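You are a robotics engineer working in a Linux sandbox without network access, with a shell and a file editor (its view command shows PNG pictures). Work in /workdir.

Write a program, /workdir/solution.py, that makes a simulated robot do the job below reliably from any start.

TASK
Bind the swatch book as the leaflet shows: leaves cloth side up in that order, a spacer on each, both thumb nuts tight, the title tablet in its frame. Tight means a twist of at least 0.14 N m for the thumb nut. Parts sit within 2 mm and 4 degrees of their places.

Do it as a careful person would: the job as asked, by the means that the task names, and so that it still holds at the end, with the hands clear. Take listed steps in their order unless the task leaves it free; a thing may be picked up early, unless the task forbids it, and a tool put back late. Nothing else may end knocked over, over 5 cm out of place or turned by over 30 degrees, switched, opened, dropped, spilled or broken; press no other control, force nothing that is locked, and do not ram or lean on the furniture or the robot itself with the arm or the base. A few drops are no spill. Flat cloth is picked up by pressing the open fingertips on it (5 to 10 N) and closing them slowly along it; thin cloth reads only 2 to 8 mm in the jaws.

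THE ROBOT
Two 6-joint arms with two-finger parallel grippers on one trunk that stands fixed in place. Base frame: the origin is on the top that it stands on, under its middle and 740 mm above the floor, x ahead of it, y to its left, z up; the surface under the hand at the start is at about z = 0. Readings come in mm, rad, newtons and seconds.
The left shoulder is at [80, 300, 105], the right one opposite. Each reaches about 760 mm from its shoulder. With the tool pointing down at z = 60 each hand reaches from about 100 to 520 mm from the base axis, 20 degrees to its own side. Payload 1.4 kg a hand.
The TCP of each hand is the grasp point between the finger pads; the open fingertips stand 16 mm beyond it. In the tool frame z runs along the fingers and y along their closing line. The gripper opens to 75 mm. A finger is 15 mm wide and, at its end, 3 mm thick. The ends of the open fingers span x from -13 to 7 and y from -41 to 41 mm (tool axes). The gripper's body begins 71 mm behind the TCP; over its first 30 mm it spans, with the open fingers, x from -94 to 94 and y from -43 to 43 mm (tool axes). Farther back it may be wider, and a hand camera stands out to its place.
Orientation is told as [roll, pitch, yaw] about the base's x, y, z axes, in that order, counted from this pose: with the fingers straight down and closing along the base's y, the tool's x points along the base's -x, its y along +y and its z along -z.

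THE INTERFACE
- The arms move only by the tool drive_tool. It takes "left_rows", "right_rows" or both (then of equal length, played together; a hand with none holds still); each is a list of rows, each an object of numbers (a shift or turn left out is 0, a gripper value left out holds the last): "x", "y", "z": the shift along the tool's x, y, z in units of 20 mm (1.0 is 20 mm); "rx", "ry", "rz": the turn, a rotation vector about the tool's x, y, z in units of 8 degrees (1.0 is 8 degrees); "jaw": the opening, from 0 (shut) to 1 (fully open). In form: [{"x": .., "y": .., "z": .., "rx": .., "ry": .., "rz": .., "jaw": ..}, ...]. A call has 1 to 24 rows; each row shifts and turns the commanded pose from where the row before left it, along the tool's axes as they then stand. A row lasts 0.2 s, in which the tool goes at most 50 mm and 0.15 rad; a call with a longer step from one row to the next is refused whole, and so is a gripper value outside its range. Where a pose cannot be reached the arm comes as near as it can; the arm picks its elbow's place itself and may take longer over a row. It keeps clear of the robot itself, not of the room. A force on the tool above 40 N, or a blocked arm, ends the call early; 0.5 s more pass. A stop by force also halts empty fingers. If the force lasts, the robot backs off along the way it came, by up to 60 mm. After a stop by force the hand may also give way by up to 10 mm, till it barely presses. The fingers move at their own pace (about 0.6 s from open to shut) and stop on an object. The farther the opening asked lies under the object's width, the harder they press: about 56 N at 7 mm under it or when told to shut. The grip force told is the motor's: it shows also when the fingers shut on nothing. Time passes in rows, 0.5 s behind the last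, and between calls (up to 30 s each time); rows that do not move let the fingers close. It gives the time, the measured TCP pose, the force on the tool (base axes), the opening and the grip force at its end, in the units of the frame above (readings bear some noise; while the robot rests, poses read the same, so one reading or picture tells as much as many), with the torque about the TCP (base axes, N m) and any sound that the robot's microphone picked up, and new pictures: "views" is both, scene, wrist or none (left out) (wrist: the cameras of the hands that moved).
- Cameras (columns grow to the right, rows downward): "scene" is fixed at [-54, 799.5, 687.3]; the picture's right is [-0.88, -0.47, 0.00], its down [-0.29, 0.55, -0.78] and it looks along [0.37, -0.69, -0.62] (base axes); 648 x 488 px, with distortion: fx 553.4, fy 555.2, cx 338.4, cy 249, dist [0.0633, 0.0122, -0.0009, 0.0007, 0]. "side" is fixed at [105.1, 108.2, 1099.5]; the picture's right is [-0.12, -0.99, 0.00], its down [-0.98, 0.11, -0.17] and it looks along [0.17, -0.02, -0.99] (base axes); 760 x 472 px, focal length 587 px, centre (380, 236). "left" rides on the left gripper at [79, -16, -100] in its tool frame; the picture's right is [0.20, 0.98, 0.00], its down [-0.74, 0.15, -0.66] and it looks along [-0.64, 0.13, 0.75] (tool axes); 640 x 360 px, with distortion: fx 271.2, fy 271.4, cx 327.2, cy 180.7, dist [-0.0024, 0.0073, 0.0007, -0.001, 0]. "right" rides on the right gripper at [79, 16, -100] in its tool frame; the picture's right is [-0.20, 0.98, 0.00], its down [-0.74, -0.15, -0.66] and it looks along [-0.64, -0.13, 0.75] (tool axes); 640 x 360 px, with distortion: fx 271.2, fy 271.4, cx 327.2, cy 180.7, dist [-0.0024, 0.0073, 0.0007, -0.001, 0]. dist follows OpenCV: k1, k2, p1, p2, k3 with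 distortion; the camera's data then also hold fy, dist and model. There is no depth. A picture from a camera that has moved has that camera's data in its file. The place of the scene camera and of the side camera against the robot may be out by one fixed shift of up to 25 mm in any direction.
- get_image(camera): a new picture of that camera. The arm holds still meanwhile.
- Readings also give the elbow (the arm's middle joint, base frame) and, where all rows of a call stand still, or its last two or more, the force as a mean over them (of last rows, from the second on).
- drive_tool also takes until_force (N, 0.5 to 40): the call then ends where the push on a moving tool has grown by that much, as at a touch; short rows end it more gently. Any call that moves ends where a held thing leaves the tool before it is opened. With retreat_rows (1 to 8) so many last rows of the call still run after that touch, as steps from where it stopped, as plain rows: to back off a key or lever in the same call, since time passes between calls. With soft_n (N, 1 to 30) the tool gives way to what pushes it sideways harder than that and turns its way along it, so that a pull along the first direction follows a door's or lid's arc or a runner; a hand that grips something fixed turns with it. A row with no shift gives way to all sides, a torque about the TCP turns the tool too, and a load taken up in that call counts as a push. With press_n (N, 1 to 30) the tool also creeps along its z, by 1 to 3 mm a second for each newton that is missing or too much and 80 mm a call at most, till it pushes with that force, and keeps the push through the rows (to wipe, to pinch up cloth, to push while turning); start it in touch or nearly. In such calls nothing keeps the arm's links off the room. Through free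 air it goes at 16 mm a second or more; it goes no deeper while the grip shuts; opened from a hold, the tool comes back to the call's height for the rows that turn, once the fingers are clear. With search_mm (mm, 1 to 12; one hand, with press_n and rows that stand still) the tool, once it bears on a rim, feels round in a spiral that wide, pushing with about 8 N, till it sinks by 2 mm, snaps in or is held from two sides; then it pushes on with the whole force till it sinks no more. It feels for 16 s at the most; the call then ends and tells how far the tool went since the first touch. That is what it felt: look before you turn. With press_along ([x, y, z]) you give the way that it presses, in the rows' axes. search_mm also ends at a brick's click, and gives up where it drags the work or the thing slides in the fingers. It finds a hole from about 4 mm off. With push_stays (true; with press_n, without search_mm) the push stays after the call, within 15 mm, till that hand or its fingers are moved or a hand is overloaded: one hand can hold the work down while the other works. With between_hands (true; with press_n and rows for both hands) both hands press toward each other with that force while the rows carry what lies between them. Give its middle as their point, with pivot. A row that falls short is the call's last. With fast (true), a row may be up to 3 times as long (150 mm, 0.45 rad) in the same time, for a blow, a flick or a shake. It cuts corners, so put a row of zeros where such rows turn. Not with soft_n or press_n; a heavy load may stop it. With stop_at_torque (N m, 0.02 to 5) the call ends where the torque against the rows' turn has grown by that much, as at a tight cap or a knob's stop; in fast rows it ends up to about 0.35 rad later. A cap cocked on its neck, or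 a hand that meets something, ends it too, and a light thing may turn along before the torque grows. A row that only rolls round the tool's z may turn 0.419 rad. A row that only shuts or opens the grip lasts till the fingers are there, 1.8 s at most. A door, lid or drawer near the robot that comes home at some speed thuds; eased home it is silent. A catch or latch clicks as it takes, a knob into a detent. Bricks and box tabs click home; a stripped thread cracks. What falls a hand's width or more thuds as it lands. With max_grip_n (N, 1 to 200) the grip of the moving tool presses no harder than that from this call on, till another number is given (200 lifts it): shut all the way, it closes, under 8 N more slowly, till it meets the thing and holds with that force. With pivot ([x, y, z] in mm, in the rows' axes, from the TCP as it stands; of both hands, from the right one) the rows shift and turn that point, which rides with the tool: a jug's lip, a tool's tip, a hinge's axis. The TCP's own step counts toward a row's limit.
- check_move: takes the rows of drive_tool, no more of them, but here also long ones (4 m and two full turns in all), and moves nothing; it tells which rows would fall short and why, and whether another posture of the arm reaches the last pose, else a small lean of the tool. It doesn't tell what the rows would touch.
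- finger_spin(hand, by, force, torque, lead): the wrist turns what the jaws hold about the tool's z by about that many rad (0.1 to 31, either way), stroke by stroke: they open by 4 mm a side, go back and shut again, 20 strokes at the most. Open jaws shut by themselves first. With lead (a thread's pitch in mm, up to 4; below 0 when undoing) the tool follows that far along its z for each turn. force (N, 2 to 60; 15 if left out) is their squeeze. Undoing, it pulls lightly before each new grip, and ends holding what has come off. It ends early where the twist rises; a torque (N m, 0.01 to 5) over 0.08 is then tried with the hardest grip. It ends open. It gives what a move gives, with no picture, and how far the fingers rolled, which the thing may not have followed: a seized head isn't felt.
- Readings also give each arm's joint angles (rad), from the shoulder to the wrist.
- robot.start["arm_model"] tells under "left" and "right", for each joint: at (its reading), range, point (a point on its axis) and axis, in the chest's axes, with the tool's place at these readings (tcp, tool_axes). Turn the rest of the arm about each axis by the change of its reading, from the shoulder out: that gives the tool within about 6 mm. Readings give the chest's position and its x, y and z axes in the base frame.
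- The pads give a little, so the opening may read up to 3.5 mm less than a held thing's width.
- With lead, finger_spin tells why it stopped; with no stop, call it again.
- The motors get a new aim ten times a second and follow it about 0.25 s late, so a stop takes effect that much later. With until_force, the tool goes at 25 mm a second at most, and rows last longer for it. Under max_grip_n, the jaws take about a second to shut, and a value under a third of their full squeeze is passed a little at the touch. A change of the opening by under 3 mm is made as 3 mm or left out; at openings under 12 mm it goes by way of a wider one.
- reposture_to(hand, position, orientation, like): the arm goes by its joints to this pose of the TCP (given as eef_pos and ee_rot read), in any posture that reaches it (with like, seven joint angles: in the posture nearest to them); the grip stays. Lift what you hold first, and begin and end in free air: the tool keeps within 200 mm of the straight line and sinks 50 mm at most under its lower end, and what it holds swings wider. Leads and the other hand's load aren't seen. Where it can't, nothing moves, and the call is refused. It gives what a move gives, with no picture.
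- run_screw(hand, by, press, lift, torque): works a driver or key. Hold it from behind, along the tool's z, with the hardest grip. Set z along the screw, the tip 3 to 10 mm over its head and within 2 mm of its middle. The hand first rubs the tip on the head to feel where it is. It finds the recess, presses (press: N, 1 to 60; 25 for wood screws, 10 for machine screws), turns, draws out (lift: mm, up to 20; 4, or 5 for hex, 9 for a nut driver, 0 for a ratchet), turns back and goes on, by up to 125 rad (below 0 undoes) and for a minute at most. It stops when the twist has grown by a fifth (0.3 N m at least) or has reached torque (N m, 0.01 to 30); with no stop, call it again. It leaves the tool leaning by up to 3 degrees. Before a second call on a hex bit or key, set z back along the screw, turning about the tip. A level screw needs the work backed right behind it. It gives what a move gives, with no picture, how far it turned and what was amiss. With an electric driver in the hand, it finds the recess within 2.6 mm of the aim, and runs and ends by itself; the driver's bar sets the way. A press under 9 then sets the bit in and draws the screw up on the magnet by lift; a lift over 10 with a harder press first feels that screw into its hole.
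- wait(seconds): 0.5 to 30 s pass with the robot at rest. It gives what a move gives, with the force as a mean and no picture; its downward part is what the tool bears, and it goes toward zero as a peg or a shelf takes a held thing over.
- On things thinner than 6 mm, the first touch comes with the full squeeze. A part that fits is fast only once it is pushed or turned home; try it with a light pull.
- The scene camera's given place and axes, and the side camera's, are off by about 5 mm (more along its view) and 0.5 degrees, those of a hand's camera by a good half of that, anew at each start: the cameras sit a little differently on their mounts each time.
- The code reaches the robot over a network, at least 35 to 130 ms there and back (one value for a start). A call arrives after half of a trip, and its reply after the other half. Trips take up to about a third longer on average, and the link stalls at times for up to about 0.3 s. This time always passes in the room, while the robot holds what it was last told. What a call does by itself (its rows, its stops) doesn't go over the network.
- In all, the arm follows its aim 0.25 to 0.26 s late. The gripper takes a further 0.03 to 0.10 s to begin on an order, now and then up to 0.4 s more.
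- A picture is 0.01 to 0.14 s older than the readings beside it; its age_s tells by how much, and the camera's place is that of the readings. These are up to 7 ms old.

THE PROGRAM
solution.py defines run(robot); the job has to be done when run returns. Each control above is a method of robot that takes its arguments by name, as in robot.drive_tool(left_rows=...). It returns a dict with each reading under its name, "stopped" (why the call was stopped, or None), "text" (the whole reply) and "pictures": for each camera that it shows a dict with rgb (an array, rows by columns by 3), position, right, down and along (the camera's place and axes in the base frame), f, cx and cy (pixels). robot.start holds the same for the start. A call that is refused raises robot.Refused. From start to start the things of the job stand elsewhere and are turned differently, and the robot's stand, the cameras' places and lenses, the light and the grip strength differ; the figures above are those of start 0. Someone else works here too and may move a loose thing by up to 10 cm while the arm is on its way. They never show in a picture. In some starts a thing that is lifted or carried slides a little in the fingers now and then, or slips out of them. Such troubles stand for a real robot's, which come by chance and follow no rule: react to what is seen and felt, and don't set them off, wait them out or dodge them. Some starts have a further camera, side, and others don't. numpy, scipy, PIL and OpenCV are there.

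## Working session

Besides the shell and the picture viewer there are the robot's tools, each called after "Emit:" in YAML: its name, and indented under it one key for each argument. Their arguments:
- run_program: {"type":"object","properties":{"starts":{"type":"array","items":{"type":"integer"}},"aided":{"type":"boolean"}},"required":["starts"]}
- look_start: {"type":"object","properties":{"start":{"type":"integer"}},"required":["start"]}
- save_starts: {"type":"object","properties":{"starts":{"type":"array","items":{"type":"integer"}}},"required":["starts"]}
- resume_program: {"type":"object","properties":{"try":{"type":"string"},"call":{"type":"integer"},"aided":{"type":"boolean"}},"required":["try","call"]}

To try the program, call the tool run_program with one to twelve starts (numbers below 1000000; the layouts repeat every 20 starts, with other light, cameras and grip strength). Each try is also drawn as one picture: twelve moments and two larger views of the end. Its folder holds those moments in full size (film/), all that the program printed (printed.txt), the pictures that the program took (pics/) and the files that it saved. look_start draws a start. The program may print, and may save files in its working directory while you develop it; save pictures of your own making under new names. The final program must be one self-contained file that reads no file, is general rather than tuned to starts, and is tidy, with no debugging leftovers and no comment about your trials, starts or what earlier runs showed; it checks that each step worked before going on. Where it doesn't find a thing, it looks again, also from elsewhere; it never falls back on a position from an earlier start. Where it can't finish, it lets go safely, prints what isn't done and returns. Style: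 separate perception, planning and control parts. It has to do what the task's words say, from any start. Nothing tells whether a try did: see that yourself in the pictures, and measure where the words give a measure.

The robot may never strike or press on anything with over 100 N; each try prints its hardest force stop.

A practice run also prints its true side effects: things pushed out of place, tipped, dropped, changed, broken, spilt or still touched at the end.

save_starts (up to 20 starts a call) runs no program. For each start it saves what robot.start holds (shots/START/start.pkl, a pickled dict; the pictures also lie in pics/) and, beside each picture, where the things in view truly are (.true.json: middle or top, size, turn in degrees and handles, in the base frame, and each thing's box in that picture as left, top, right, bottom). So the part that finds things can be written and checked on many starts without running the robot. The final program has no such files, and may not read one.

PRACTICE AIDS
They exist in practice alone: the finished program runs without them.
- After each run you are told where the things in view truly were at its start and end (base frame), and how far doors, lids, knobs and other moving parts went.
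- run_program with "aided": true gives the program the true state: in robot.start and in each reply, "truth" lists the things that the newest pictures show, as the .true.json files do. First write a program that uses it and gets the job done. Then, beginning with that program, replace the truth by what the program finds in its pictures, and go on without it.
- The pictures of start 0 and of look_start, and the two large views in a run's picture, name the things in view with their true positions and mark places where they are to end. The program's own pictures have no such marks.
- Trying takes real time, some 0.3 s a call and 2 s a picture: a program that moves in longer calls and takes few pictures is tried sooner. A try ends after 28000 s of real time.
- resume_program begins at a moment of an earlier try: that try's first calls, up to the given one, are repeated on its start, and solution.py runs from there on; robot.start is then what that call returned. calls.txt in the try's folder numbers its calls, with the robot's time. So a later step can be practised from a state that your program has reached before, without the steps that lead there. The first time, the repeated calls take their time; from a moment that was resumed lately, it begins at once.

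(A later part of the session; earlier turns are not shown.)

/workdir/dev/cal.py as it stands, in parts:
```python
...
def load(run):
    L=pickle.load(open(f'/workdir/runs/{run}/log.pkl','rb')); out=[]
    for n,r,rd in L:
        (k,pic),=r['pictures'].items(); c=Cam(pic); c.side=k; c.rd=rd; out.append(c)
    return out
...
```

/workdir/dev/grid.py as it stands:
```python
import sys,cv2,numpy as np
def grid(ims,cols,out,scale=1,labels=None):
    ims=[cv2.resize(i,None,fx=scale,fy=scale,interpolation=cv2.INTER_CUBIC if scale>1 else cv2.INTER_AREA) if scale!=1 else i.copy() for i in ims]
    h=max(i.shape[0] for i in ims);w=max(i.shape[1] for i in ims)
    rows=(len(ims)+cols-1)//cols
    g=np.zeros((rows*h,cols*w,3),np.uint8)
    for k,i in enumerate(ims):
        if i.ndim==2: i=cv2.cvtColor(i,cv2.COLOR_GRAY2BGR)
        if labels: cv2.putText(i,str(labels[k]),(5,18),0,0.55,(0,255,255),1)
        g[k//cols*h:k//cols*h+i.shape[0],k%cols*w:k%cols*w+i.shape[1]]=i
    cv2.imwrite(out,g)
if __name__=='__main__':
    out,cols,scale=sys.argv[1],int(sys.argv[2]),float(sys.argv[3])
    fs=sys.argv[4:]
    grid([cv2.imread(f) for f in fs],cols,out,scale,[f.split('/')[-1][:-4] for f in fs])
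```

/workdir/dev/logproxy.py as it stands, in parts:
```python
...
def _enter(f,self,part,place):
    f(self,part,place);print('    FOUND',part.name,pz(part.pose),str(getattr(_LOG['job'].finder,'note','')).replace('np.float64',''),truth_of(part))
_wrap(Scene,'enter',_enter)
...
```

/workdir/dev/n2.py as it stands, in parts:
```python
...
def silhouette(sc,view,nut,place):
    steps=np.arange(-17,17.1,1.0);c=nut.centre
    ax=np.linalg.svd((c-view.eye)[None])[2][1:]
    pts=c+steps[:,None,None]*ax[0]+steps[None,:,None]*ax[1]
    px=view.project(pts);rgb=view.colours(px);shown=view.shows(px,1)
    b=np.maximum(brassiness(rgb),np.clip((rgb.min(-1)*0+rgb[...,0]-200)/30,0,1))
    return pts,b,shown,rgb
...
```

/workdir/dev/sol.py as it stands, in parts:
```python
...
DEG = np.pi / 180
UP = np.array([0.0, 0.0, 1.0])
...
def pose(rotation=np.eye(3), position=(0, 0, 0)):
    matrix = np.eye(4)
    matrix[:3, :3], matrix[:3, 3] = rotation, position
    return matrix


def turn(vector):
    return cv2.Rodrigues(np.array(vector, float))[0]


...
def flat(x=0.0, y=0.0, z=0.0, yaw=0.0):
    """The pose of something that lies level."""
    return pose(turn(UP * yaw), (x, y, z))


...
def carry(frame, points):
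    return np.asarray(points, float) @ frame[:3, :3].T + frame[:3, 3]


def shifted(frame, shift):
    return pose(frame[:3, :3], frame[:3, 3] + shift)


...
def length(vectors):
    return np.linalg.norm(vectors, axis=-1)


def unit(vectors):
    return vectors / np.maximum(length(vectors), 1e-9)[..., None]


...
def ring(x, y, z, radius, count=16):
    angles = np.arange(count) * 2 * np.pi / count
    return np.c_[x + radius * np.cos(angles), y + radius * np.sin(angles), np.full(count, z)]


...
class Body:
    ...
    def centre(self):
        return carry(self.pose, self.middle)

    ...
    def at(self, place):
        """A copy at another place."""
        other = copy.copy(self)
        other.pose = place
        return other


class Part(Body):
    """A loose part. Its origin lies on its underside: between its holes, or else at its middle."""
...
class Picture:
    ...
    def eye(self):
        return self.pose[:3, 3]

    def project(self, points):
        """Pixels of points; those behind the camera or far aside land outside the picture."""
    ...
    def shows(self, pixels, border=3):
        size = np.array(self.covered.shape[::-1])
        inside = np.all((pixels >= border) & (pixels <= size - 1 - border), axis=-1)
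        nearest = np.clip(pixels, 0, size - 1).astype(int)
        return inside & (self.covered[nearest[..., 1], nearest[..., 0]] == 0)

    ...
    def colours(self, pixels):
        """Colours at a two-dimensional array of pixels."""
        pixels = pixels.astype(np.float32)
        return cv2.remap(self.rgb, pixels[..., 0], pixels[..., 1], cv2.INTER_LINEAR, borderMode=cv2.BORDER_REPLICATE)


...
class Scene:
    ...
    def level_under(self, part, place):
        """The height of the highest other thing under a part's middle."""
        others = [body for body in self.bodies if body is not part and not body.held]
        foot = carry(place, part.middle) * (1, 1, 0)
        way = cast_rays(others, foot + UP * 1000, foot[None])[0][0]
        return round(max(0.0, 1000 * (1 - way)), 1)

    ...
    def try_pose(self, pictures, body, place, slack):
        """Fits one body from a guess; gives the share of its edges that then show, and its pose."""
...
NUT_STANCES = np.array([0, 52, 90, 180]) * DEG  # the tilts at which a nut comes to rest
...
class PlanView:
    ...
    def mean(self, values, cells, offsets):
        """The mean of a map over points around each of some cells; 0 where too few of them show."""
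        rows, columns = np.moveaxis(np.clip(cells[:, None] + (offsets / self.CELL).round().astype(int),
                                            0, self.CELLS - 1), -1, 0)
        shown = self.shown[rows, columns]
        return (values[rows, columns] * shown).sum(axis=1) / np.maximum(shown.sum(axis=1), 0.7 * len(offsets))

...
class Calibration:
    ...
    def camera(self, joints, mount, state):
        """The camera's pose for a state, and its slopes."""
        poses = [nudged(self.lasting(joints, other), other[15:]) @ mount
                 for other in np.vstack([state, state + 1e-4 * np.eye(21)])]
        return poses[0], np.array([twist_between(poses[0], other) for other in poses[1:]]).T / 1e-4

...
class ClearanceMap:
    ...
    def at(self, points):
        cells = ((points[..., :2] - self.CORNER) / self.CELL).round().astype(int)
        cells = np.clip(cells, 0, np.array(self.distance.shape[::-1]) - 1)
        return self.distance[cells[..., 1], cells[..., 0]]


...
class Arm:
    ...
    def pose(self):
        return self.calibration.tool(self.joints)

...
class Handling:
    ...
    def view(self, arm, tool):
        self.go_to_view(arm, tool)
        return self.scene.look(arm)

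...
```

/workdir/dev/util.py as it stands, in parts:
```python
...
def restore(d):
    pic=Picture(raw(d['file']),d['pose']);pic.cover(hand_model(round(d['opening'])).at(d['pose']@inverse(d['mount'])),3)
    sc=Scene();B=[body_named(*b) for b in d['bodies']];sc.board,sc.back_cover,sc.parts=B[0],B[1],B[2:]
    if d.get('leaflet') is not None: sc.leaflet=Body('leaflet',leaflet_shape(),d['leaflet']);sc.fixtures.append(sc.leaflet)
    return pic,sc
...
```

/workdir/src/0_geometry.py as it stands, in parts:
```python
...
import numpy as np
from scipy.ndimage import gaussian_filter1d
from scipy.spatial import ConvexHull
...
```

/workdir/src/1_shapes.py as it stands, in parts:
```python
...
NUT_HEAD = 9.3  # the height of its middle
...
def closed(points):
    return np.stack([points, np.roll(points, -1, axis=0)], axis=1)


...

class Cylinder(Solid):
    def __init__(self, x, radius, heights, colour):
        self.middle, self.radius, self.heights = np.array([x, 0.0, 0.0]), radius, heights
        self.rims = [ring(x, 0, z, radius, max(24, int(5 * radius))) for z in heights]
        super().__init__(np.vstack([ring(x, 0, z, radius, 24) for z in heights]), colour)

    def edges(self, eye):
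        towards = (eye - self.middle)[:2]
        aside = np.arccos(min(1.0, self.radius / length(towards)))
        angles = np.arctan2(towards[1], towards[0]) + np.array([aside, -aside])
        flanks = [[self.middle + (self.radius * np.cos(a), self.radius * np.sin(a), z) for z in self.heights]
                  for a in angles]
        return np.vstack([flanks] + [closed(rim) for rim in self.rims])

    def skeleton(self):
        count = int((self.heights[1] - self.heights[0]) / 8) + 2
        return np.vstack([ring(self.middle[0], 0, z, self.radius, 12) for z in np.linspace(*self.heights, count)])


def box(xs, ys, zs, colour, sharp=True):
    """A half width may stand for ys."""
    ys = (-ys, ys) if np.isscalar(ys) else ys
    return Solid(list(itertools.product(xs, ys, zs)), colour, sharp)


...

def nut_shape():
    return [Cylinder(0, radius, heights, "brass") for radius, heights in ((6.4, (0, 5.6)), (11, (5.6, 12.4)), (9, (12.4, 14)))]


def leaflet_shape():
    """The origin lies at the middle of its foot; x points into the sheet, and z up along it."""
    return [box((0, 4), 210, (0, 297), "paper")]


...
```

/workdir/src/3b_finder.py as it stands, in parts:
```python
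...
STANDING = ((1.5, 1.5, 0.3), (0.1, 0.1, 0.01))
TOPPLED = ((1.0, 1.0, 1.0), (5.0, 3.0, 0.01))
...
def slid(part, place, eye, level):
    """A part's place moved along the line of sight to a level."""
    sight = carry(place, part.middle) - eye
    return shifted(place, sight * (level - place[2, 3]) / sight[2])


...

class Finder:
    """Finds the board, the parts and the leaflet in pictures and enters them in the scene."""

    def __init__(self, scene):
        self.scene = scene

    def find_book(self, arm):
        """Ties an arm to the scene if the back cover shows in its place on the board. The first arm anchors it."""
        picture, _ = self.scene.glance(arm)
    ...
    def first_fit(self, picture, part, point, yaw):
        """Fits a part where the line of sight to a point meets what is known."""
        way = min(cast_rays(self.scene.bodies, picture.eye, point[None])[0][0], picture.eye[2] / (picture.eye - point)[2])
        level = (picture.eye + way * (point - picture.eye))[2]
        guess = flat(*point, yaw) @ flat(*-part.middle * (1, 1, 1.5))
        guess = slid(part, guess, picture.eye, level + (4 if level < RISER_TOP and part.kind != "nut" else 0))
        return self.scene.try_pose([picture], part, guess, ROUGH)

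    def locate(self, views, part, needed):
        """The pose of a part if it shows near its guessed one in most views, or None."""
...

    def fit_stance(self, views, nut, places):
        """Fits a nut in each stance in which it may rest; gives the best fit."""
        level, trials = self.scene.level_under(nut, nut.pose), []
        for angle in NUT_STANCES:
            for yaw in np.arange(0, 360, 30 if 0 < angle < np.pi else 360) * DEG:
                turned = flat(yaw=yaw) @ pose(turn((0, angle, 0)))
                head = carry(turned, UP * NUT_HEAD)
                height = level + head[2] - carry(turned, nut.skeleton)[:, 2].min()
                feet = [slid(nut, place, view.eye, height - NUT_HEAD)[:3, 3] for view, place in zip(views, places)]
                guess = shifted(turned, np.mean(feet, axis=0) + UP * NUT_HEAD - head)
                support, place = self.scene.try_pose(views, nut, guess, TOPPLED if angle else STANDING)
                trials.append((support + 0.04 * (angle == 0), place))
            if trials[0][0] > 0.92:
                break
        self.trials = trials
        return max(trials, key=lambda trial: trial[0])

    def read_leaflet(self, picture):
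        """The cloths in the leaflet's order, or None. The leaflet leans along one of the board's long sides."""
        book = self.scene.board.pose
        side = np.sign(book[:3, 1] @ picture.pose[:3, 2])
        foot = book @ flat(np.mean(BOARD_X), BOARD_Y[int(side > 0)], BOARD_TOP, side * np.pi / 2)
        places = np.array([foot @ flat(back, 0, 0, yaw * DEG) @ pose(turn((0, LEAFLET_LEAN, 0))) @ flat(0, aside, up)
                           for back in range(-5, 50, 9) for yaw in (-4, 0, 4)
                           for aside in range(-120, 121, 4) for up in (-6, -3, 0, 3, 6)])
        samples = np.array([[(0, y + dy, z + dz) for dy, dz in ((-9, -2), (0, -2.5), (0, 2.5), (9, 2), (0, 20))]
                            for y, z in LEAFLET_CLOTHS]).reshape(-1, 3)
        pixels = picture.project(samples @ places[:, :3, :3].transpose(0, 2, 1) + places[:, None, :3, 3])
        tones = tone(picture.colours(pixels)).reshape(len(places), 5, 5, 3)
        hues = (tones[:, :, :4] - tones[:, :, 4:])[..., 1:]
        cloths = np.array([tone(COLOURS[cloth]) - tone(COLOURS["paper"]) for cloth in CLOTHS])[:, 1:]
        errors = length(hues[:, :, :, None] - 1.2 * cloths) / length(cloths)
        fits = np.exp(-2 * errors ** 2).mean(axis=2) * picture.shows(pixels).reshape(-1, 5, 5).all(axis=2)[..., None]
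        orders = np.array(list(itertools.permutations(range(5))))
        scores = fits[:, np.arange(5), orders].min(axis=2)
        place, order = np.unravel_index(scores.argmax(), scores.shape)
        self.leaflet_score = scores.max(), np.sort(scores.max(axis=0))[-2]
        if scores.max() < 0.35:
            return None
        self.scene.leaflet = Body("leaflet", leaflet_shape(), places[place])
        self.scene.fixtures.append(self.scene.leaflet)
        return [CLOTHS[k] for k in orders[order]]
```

View /tmp/a.png

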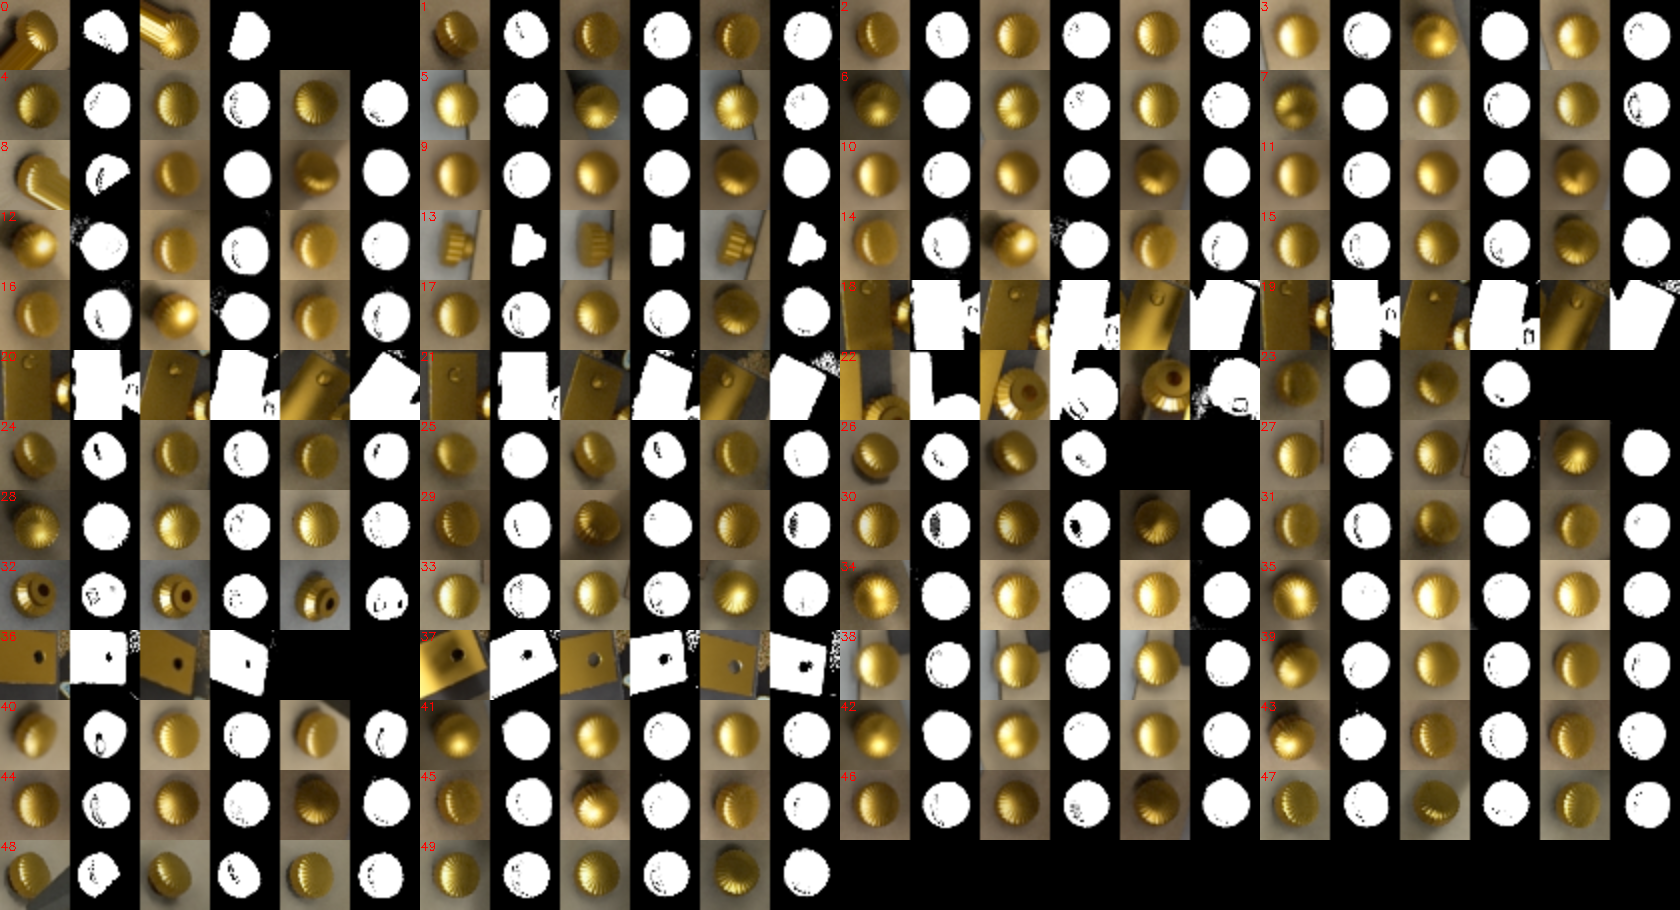

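```bash
cd /workdir/dev && cat > n3.py <<'EOF'
from util import *
from scipy.ndimage import binary_fill_holes, binary_opening
from scipy.optimize import minimize
cases=pickle.load(open('/tmp/nutcases.pkl','rb'))
H=17;CELL=0.5
class Sil:
    def __init__(s,view,c):
        steps=np.arange(-H,H+.1,CELL);s.c,s.eye=c,view.eye
        s.ax=np.linalg.svd((c-view.eye)[None])[2][1:]
        pts=c+steps[:,None,None]*s.ax[0]+steps[None,:,None]*s.ax[1]
        px=view.project(pts);rgb=view.colours(px)+8;s.shown=view.shows(px,1);s.rgb=rgb
        sat=(rgb[...,0]-rgb[...,2])/(rgb[...,0]+rgb[...,2]);r=np.hypot(steps[:,None],steps)
        thr=(np.median(sat[r<7])+np.median(sat[r>14]))/2
        s.mask=binary_opening(binary_fill_holes(cv2.morphologyEx((sat>thr).astype(np.uint8),cv2.MORPH_CLOSE,np.ones((3,3)))),np.ones((5,5)))
    def cells(s,p):
        n=unit(s.c-s.eye);d=p-s.eye;q=s.eye+d*(length(s.c-s.eye)/(d@n))[:,None]-s.c
        return (q@s.ax.T+H)/CELL
    def render(s,hulls,shift=0):
        m=np.zeros([4*k for k in s.mask.shape],np.uint8)
        for h in hulls:
            cv2.fillConvexPoly(m,cv2.convexHull((((s.cells(h)+shift)[:,::-1]*4+1.5)*16).round().astype(np.int32)),255,8,4)
        return cv2.resize(m,s.mask.shape,interpolation=cv2.INTER_AREA)/255
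    def iou(s,hulls):
        m=s.render(hulls);g=np.indices(m.shape).reshape(2,-1);cen=lambda a:g@(a*s.shown).ravel()/max((a*s.shown).sum(),1)
        d=cen(s.mask)-cen(m);m=s.render(hulls,d)
        return 1-(np.abs(m-s.mask)*s.shown).sum()/max((s.mask*s.shown).sum(),1),d*CELL
def hulls(p,place):
    r0,z0,r1,z2,R,z3,r4,z4=p
    return [carry(place,np.vstack([ring(0,0,0,r0,24),ring(0,0,z0,r0,24)])),carry(place,np.vstack([ring(0,0,z0,r1,24),ring(0,0,z2,R,24),ring(0,0,z3,R,24),ring(0,0,z4,r4,24),ring(0,0,14,1,4)]))]
if __name__=='__main__':
    data=[]
    for k,c in enumerate(cases):
        if c['truth'] is None: continue
        nut=Part('nut').at(c['place']);place=c['place']
        if c['truth']<20: place=flat(*nut.centre[:2],6)
        if c['truth']>170: place=flat(*nut.centre[:2],14)@pose(turn((np.pi,0,0)))
        for d in c['ds']:
            s=Sil(restore(d)[0],nut.centre)
            if s.shown.mean()>.97: data.append((s,place,8 if c['truth']>20 else 1))
    data=data[::2]+[d for d in data if d[2]>1]
    f=lambda p:-np.average([s.iou(hulls(p,pl))[0] for s,pl,w in data],weights=[d[2] for d in data])
    p0=np.array([6.4,5.6,10.9,5.7,11,12.4,9,13.9]);print(f(p0))
    p0=np.array([6.4,4.5,9,7,11,11.5,8,13.3]);print(f(p0))
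    r=minimize(f,p0,method='Nelder-Mead',options=dict(maxfev=500,initial_simplex=np.vstack([p0,p0+0.8*np.eye(8)])));print(r.x,r.fun)
EOF
OMP_NUM_THREADS=1 python n3.py
```

```text
-0.8339849224004364
-0.8326380591378761
[ 6.65  5.54  8.07  6.77 10.78 13.01  7.77 12.76] -0.8524573196558466
```

```bash
cd /workdir/dev && cat > n4.py <<'EOF'
from n3 import *
p=np.array([6.4,4.5,9,7,11,11.5,8,13.3]);ims=[]
for k in (1,12,13,14,24,26,32,43,48,40):
    c=cases[k];nut=Part('nut').at(c['place']);place=c['place']
    if c['truth']<20: place=flat(*nut.centre[:2],6)
    if c['truth']>170: place=flat(*nut.centre[:2],14)@pose(turn((np.pi,0,0)))
    for d in c['ds'][:3]:
        s=Sil(restore(d)[0],nut.centre);v,sh=s.iou(hulls(p,place));m=s.render(hulls(p,place),sh/CELL)
        im=np.hstack([np.clip((s.rgb[...,::-1]/255)**.7*255,0,255),np.dstack([s.mask*255,m*255,m*255])]).astype(np.uint8);im=cv2.resize(im,None,fx=2,fy=2);cv2.putText(im,f'{k} {v:.2f} {sh.round(1)}',(0,10),0,.4,(0,0,255));ims.append(im)
ims+=[np.zeros_like(ims[0])]*(-len(ims)%6)
cv2.imwrite('/tmp/a.png',np.vstack([np.hstack(ims[k:k+6]) for k in range(0,len(ims),6)]))
EOF
OMP_NUM_THREADS=1 python n4.py
```

```text
(no output)
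```

View /tmp/a.png

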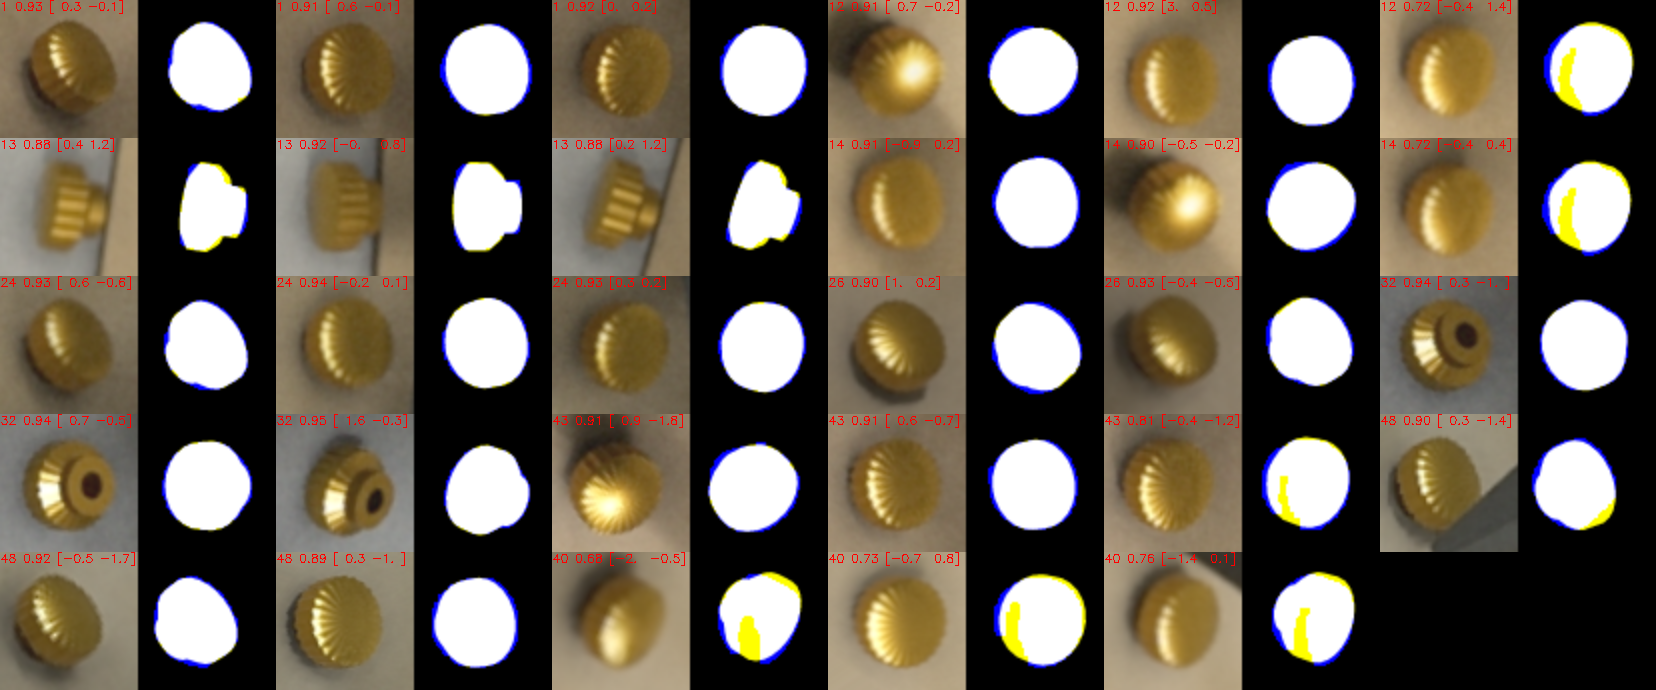

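```bash
cd /workdir/dev && sed -i 's/thr=(np.median(sat\[r<7\])+np.median(sat\[r>14\]))\/2/thr=.6*np.percentile(sat[r<8],60)+.4*np.median(sat[r>14]);sat=np.where(rgb[...,0]>1.15*np.percentile(rgb[r>14][:,0],90),1,sat)/' n3.py && OMP_NUM_THREADS=1 python n3.py && cat > n5.py <<'EOF'
from n3 import *
p=np.array([6.5,5.0,8.3,7,11,12.5,8,13.3])
for k,c in enumerate(cases):
    if len(c['ds'])<2: continue
    nut=Part('nut').at(c['place']);S=[Sil(restore(d)[0],nut.centre) for d in c['ds']];out=[]
    for a in NUT_STANCES:
        best=0
        for yaw in np.arange(0,360,15 if 0<a<np.pi else 360)*DEG:
            T=flat(yaw=yaw)@pose(turn((0,a,0)));T=shifted(T,nut.centre-carry(T,(0,0,8)));h=hulls(p,T)
            best=max(best,np.mean([s.iou(h)[0] for s in S]))
        out.append(best)
    bore=[]
    for s in S:
        top=nut.centre+UP*7;w=s.rgb[...,0];blur=cv2.GaussianBlur(w,(0,0),2);rr=np.hypot(*(np.indices(w.shape)-s.cells(top[None])[0][:,None,None]))*CELL
        bore.append(blur[rr<3.5].min()/np.median(w[(rr>4)&(rr<6)]))
    print(k,c['run'],c['truth'],len(S),np.array(out).round(3),'margin %.3f'%(out[0]-max(out[1:3])),np.round(bore,2))
EOF
OMP_NUM_THREADS=1 python n5.py
```

```text
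-0.897956487256508
-0.9265803151992825
[ 6.68  5.29  8.07  6.75 10.65 12.46  8.43 12.22] -0.9456726051475247
0 021_start0 0.0 2 [0.96 0.87 0.91 0.91] margin 0.047 [0.85 0.72]
1 021_start0 0.0 3 [0.95 0.89 0.83 0.92] margin 0.062 [0.89 0.91 0.88]
2 021_start1 0.0 4 [0.95 0.92 0.78 0.95] margin 0.033 [0.91 0.89 0.85 0.77]
3 021_start1 0.0 4 [0.94 0.94 0.76 0.96] margin -0.004 [0.69 0.86 0.63 0.77]
4 022_start10 0.0 3 [0.95 0.95 0.73 0.97] margin 0.009 [0.88 0.86 0.82]
5 022_start10 4.0 4 [0.95 0.94 0.74 0.96] margin 0.013 [0.67 0.67 0.53 0.69]
6 022_start10 0.0 3 [0.96 0.94 0.75 0.97] margin 0.024 [1.01 0.56 0.8 ]
7 022_start11 0.0 3 [0.93 0.94 0.75 0.96] margin -0.009 [0.59 0.8  0.84]
8 022_start11 0.0 4 [0.94 0.91 0.83 0.93] margin 0.033 [0.95 0.93 0.86 0.92]
9 022_start11 0.0 3 [0.92 0.92 0.75 0.95] margin 0.002 [0.81 0.81 0.9 ]
10 022_start11 0.0 3 [0.92 0.92 0.74 0.94] margin -0.003 [0.79 0.8  0.78]
11 022_start11 0.0 3 [0.92 0.92 0.75 0.94] margin -0.002 [0.8  0.8  0.74]
12 022_start12 0.0 3 [0.94 0.91 0.84 0.94] margin 0.029 [1.01 0.85 0.88]
13 022_start12 90.0 4 [0.47 0.71 0.86 0.51] margin -0.392 [0.84 0.92 0.83 0.6 ]
14 022_start12 0.0 4 [0.95 0.91 0.85 0.93] margin 0.042 [0.9  0.97 0.84 0.93]
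15 022_start12 0.0 3 [0.94 0.93 0.74 0.96] margin 0.017 [0.8  0.79 0.81]
16 022_start12 0.0 3 [0.95 0.91 0.84 0.93] margin 0.037 [0.9  0.99 0.88]
17 022_start12 0.0 3 [0.94 0.93 0.75 0.96] margin 0.003 [0.78 0.81 0.85]
18 022_start12 None 3 [0.45 0.43 0.36 0.44] margin 0.020 [0.85 0.98 0.88]
19 022_start12 None 3 [0.45 0.44 0.37 0.44] margin 0.014 [0.85 0.95 0.95]
20 022_start12 None 3 [0.45 0.44 0.37 0.43] margin 0.012 [0.92 0.9  0.85]
21 022_start12 None 3 [0.55 0.54 0.44 0.53] margin 0.012 [0.95 0.97 0.97]
22 022_start12 None 3 [0.47 0.45 0.36 0.46] margin 0.020 [0.69 0.9  0.95]
23 022_start14 0.0 2 [0.94 0.92 0.89 0.95] margin 0.020 [0.95 0.84]
24 022_start14 0.0 3 [0.94 0.87 0.84 0.92] margin 0.069 [0.85 0.93 0.93]
25 022_start14 0.0 4 [0.94 0.88 0.84 0.91] margin 0.059 [0.95 0.87 0.94 0.94]
26 022_start2 0.0 2 [0.94 0.9  0.92 0.91] margin 0.018 [0.91 0.91]
27 022_start2 0.0 3 [0.95 0.94 0.73 0.97] margin 0.013 [0.78 0.73 0.84]
28 022_start2 0.0 3 [0.96 0.94 0.75 0.97] margin 0.021 [0.83 0.62 0.84]
29 022_start26 0.0 3 [0.96 0.92 0.8  0.95] margin 0.043 [0.9  0.79 0.88]
30 022_start26 0.0 3 [0.96 0.94 0.73 0.97] margin 0.022 [0.76 0.81 0.7 ]
31 022_start3 0.0 3 [0.94 0.91 0.83 0.94] margin 0.037 [0.92 0.88 0.9 ]
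32 022_start3 180.0 3 [0.91 0.92 0.87 0.96] margin -0.001 [0.28 0.28 0.33]
33 022_start37 0.0 3 [0.95 0.94 0.73 0.97] margin 0.015 [0.75 0.74 0.88]
34 022_start37 0.0 3 [0.92 0.91 0.71 0.93] margin 0.018 [0.65 0.66 0.78]
35 022_start5 0.0 3 [0.94 0.92 0.72 0.94] margin 0.027 [0.72 0.7  0.8 ]
36 022_start5 None 2 [0.55 0.6  0.54 0.56] margin -0.042 [0.27 0.21]
37 022_start5 None 3 [0.58 0.56 0.45 0.56] margin 0.024 [0.63 0.49 0.52]
38 022_start5 0.0 4 [0.94 0.93 0.74 0.95] margin 0.017 [0.74 0.81 0.74 0.66]
39 022_start58 0.0 3 [0.95 0.93 0.82 0.95] margin 0.023 [0.9  0.88 0.89]
40 022_start58 0.0 3 [0.93 0.87 0.87 0.89] margin 0.054 [0.8  0.93 0.98]
41 022_start58 0.0 3 [0.95 0.94 0.75 0.96] margin 0.002 [0.87 0.57 0.76]
42 022_start58 0.0 3 [0.95 0.94 0.75 0.96] margin 0.011 [0.93 0.55 0.78]
43 022_start7 0.0 3 [0.95 0.93 0.83 0.94] margin 0.027 [0.91 0.89 0.88]
44 022_start7 0.0 3 [0.95 0.94 0.74 0.97] margin 0.012 [0.76 0.72 0.8 ]
45 022_start7 0.0 3 [0.95 0.91 0.83 0.93] margin 0.038 [0.91 0.88 0.87]
46 022_start7 0.0 3 [0.95 0.94 0.74 0.97] margin 0.019 [0.79 0.81 0.82]
47 022_start9 0.0 3 [0.97 0.92 0.83 0.96] margin 0.047 [0.92 0.91 0.9 ]
48 022_start9 0.0 3 [0.94 0.9  0.9  0.9 ] margin 0.044 [0.93 0.92 0.95]
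49 022_start9 0.0 3 [0.96 0.94 0.75 0.96] margin 0.023 [0.84 0.79 0.9 ]
```

```bash
cd /workdir && cp -r src src_ctx6 && python - <<'EOF'
import re
p='src/1_shapes.py';s=open(p).read()
old=s[s.index('class Cylinder(Solid):'):s.index('def box(')]
new='''class Cylinder(Solid):
    """Stands upright at x. Two radii make it a cone."""

    def __init__(self, x, radius, heights, colour):
        self.x, self.ends = x, list(zip(heights, np.broadcast_to(radius, 2)))
        self.rims = [ring(x, 0, z, radius, max(24, int(5 * radius))) for z, radius in self.ends]
        super().__init__(np.vstack([ring(x, 0, z, radius, 24) for z, radius in self.ends]), colour)

    def edges(self, eye):
        towards = eye[:2] - (self.x, 0)
        aside = np.arccos(min(1.0, self.ends[0][1] / length(towards)))
        angles = np.arctan2(towards[1], towards[0]) + np.array([aside, -aside])
        flanks = [[(self.x + radius * np.cos(a), radius * np.sin(a), z) for z, radius in self.ends] for a in angles]
        return np.vstack([flanks] + [closed(rim) for rim in self.rims])

    def skeleton(self):
        count = int((self.ends[1][0] - self.ends[0][0]) / 8) + 2
        return np.vstack([ring(self.x, 0, z, radius, 12) for z, radius in np.linspace(*self.ends, count)])


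'''
s=s.replace(old,new)
old=s[s.index('def nut_shape'):s.index('def leaflet_shape')]
new='''def nut_shape():
    sections = ((6.5, (0, 5.3)), ((8.1, 10.8), (5.3, 6.8)), (10.8, (6.8, 12.3)), ((10.8, 6.0), (12.3, 14)))
    return [Cylinder(0, radius, heights, "brass") for radius, heights in sections]


'''
s=s.replace(old,new);open(p,'w').write(s)

p='src/3b_finder.py';s=open(p).read()
new='''class Silhouette:
    """The brass that a picture shows around a point, drawn on a plane through the point that faces the camera."""

    CELL, REACH = 0.5, 17.0

    def __init__(self, picture, point):
        self.eye, self.point = picture.eye, point
        self.axes = np.linalg.svd((point - self.eye)[None])[2][1:]
        steps = np.arange(-self.REACH, self.REACH + self.CELL / 2, self.CELL)
        self.grid = np.stack(np.meshgrid(steps, steps, indexing="ij"), axis=-1)
        pixels = picture.project(point + self.grid @ self.axes)
        self.red, _, blue = np.moveaxis(picture.colours(pixels) + 8, -1, 0)
        self.shown = picture.shows(pixels, border=1)
        warmth, inner, outer = (self.red - blue) / (self.red + blue), length(self.grid) < 8, length(self.grid) > 14
        brass = warmth > 0.6 * np.percentile(warmth[inner], 60) + 0.4 * np.median(warmth[outer])
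        glint = self.red > 1.15 * np.percentile(self.red[outer], 90)
        self.mask = binary_opening(binary_fill_holes(binary_closing(brass | glint)), np.ones((5, 5))) * self.shown

    def project(self, points):
        rays, sight = points - self.eye, self.point - self.eye
        return (rays * (sight @ sight / (rays @ sight))[..., None] - sight) @ self.axes.T

    def middle(self, mask):
        return np.tensordot(mask, self.grid, 2) / max(mask.sum(), 1)

    def draw(self, body, shift=0.0):
        canvas = np.zeros(np.multiply(self.mask.shape, 4), np.uint8)
        for solid in body.shape:
            cells = (self.project(carry(body.pose, solid.corners)) + shift + self.REACH) / self.CELL
            cv2.fillConvexPoly(canvas, cv2.convexHull((cells[:, ::-1] * 4 + 1.5).round().astype(np.int32)), 255)
        return cv2.resize(canvas, self.mask.shape, interpolation=cv2.INTER_AREA) / 255 * self.shown

    def overlap(self, body):
        """How well a body's shape covers the brass once their middles are laid together; 1 at best."""
        drawn = self.draw(body, self.middle(self.mask) - self.middle(self.draw(body)))
        return 1 - np.abs(drawn - self.mask).sum() / max(self.mask.sum(), 1)

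    def is_dark_at(self, point):
        """Whether there is a dark spot, such as a bore, near a point."""
        distance = length(self.grid - self.project(point))
        around = np.median(self.red[(distance > 4) & (distance < 6)])
        return cv2.GaussianBlur(self.red, (0, 0), 2)[distance < 3.5].min() < 0.45 * around


class Finder:'''
s=s.replace('class Finder:',new)
old=s[s.index('    def fit_stance'):s.index('    def read_leaflet')]
new='''    def fit_stance(self, views, nut, places):
        """Stands a nut in the way that fits its silhouettes best; gives the share of its edges that show, and its pose."""
        level, trials = self.scene.level_under(nut, nut.pose), []
        silhouettes = [Silhouette(view, carry(place, nut.middle)) for view, place in zip(views, places)]
        for angle in NUT_STANCES:
            for yaw in np.arange(0, 360, 15 if 0 < angle < np.pi else 360) * DEG:
                turned = flat(yaw=yaw) @ pose(turn((0, angle, 0)))
                head = carry(turned, UP * NUT_HEAD)
                height = level + head[2] - carry(turned, nut.skeleton)[:, 2].min()
                feet = [slid(nut, place, view.eye, height - NUT_HEAD)[:3, 3] for view, place in zip(views, places)]
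                trial = nut.at(shifted(turned, np.mean(feet, axis=0) + UP * NUT_HEAD - head))
                score = np.mean([silhouette.overlap(trial) for silhouette in silhouettes]) + 0.025 * (angle == 0)
                if angle == np.pi:
                    score += 0.4 * (np.mean([silhouette.is_dark_at(trial.position) for silhouette in silhouettes]) - 0.5)
                trials.append((score, trial.pose, TOPPLED if angle else STANDING))
        score, place, slack = max(trials, key=lambda trial: trial[0])
        self.note += (round(score, 2),)
        return self.scene.try_pose(views, nut, place, slack) if score > 0.78 else (0.0, place)

'''
s=s.replace(old,new);open(p,'w').write(s)
p='src/0_geometry.py';s=open(p).read()
s=s.replace('from scipy.ndimage import gaussian_filter1d','from scipy.ndimage import binary_closing, binary_fill_holes, binary_opening, gaussian_filter1d');open(p,'w').write(s)
EOF
python build.py; cd dev; cat > n6.py <<'EOF'
from util import *
cases=pickle.load(open('/tmp/nutcases.pkl','rb'))
for k,c in enumerate(cases):
    if len(c['ds'])<2: continue
    V=[restore(d) for d in c['ds']];sc=V[-1][1];views=[v[0] for v in V];F=Finder(sc);nut=Part('nut').at(c['place']);cen=nut.centre
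    sc.parts=[p for p in sc.parts if not(p.kind=='nut' and length(p.centre-cen)<15)]
    t=time.time();s,pl=F.first_fit(views[0],nut,cen,0);r=F.locate(views,nut.at(pl),0.55)
    print(k,c['run'],c['truth'],str(F.note).replace('np.float64',''),None if r is None else (carry(r,nut.middle)-cen).round(1),'%.1f'%(time.time()-t))
EOF
OMP_NUM_THREADS=1 python n6.py
```

```text
0 021_start0 0.0 ([(0.93), (0.85)], 2, (0.98), (0.89), 0) [0.1 0.1 0.3] 0.4
1 021_start0 0.0 ([(0.85), (0.83)], 3, (0.99), (0.82), 0) [-0.   0.3  0.2] 0.5
2 021_start1 0.0 ([(0.94), (0.82), (0.79)], 4, (0.99), (0.83), 0) [-0.2  0.3  0.2] 0.7
3 021_start1 0.0 ([(0.91), (0.89), (0.79)], 4, (0.98), (0.77), 0) [ 0.2 -0.2 -0.1] 0.9
4 022_start10 0.0 ([(0.94), (0.92)], 3, (0.99), (0.86), 0) [-0.1 -0.   0.2] 0.5
5 022_start10 4.0 ([(0.91), (0.89), (0.87)], 4, (0.99), (0.84), 0) [-0.  -0.   0.2] 0.8
6 022_start10 0.0 ([(0.84), (0.82)], 3, (1.0), (0.71), 0) [-0.3 -0.4  0.4] 0.5
7 022_start11 0.0 ([(0.95), (0.95)], 3, (0.97), (0.94), 0) [-0.4  0.2  0.2] 0.5
8 022_start11 0.0 ([(0.93), (0.87), (0.76)], 4, (0.98), (0.78), 0) [-0.1  0.2  0.1] 0.7
9 022_start11 0.0 ([(1.0), (0.93)], 3, (0.96), (0.94), 0) [-0.2  0.4  0.6] 0.5
10 022_start11 0.0 ([(1.0), (0.94)], 3, (0.96), (0.93), 0) [-0.1  0.4  0.8] 0.6
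11 022_start11 0.0 ([(1.0), (1.0)], 3, (0.96), (0.98), 0) [-0.2  0.4  0.5] 0.5
12 022_start12 0.0 ([(0.86), (0.81)], 3, (0.97), (0.59), 0) [ 1.   2.7 -2.5] 0.5
13 022_start12 90.0 ([(0.54), (0.5), (0.48)], 4, (0.89), (0.71), 87) [0.  0.3 1.2] 0.5
14 022_start12 0.0 ([(0.82), (0.8), (0.68)], 4, (0.98), (0.73), 0) [-0.5 -0.2 -0.5] 0.6
15 022_start12 0.0 ([(0.97), (0.89)], 3, (0.97), (0.95), 0) [-0.2  0.4  0.3] 0.5
16 022_start12 0.0 ([(0.93), (0.77)], 3, (0.97), (0.81), 0) [-0.2  0.7 -0.5] 0.5
17 022_start12 0.0 ([(1.0), (0.89)], 3, (0.98), (0.94), 0) [-0.2  0.4  0.5] 0.5
18 022_start12 None ([(0.53), 0.0], 3) None 0.2
19 022_start12 None ([(0.71), 0.0], 3) None 0.2
20 022_start12 None ([(1.0), (0.92)], 3, (0.57), 0.0, 0) None 0.2
21 022_start12 None ([(1.0), (0.87)], 3, (0.57), 0.0, 0) None 0.2
22 022_start12 None ([(0.44), (0.34)], 3, (0.52), 0.0, 0) None 0.3
23 022_start14 0.0 ([(0.95), (0.89)], 2, (0.98), (0.9), 0) [-0.1  0.4  0.2] 0.4
24 022_start14 0.0 ([(0.84), (0.82)], 3, (0.98), (0.81), 0) [ 0.3 -0.1 -0.9] 0.5
25 022_start14 0.0 ([(0.94), (0.89), (0.82)], 4, (0.97), (0.75), 0) [-0.2  0.3 -0.7] 0.6
26 022_start2 0.0 ([(0.88), (0.86)], 2, (0.97), (0.87), 0) [ 0.5  0.1 -0.7] 0.3
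27 022_start2 0.0 ([(1.0), (0.95)], 3, (0.99), (0.93), 0) [-0.3  0.1  0.3] 0.4
28 022_start2 0.0 ([(0.83), (0.82)], 3, (0.99), (0.84), 0) [-0.  -0.1  0.3] 0.5
29 022_start26 0.0 ([(0.76), (0.75)], 3, (0.99), (0.72), 0) [-0.4 -0.   0. ] 0.4
30 022_start26 0.0 ([(1.0), (0.9)], 3, (0.99), (0.95), 0) [-0.3  0.4  0.5] 0.6
31 022_start3 0.0 ([(0.88), (0.84)], 3, (0.98), (0.81), 0) [ 0.3  0.3 -0.4] 0.5
32 022_start3 180.0 ([(0.92), (0.89)], 3, (1.16), (0.9), 171) [-1.6  1.1  3.5] 0.4
33 022_start37 0.0 ([(0.94), (0.92)], 3, (0.99), (0.91), 0) [-0.2  0.3  0.3] 0.4
34 022_start37 0.0 ([(0.81), (0.79)], 3, (0.94), (0.73), 0) [-0.2  0.1  0.3] 0.4
35 022_start5 0.0 ([(0.84), (0.8)], 3, (0.96), (0.83), 0) [-0.   0.2  0.1] 0.4
36 022_start5 None ([(1.0), (0.52)], 2, (0.71), 0.0, 180) None 0.3
37 022_start5 None ([(0.8), (0.72)], 3, (0.58), 0.0, 0) None 0.3
38 022_start5 0.0 ([(0.95), (0.93), (0.82)], 4, (0.97), (0.9), 0) [-0.1  0.3  0.2] 0.6
39 022_start58 0.0 ([(0.94), (0.91)], 3, (0.98), (0.86), 0) [-0.2 -0.2 -0.3] 0.4
40 022_start58 0.0 ([(0.84), (0.76)], 3, (0.94), (0.78), 0) [-0.2 -0.2  0.2] 0.4
41 022_start58 0.0 ([(0.97), (0.84)], 3, (0.99), (0.81), 0) [-0.1 -0.2  0.5] 0.5
42 022_start58 0.0 ([(0.97), (0.86)], 3, (0.99), (0.91), 0) [-0.3 -0.5  0.7] 0.4
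43 022_start7 0.0 ([(0.88), (0.72)], 3, (0.98), (0.82), 0) [-2.2 -0.3 -0.6] 0.4
44 022_start7 0.0 ([(1.0), (0.79)], 3, (0.99), (0.88), 0) [-0.1  0.2  0.4] 0.5
45 022_start7 0.0 ([(0.86), (0.82)], 3, (0.98), (0.85), 0) [ 0.1 -0.8  0.8] 0.4
46 022_start7 0.0 ([(0.98), (0.9)], 3, (0.99), (0.92), 0) [-0.1  0.5  0.1] 0.4
47 022_start9 0.0 ([(0.84), (0.75)], 3, (0.99), (0.72), 0) [-0.2 -0.1  0.4] 0.4
48 022_start9 0.0 ([(0.82), (0.78)], 3, (0.98), (0.72), 0) [-0.9 -0.  -3.1] 0.4
49 022_start9 0.0 ([(0.87), (0.84)], 3, (0.99), (0.84), 0) [-0.3  0.5  0. ] 0.5
```

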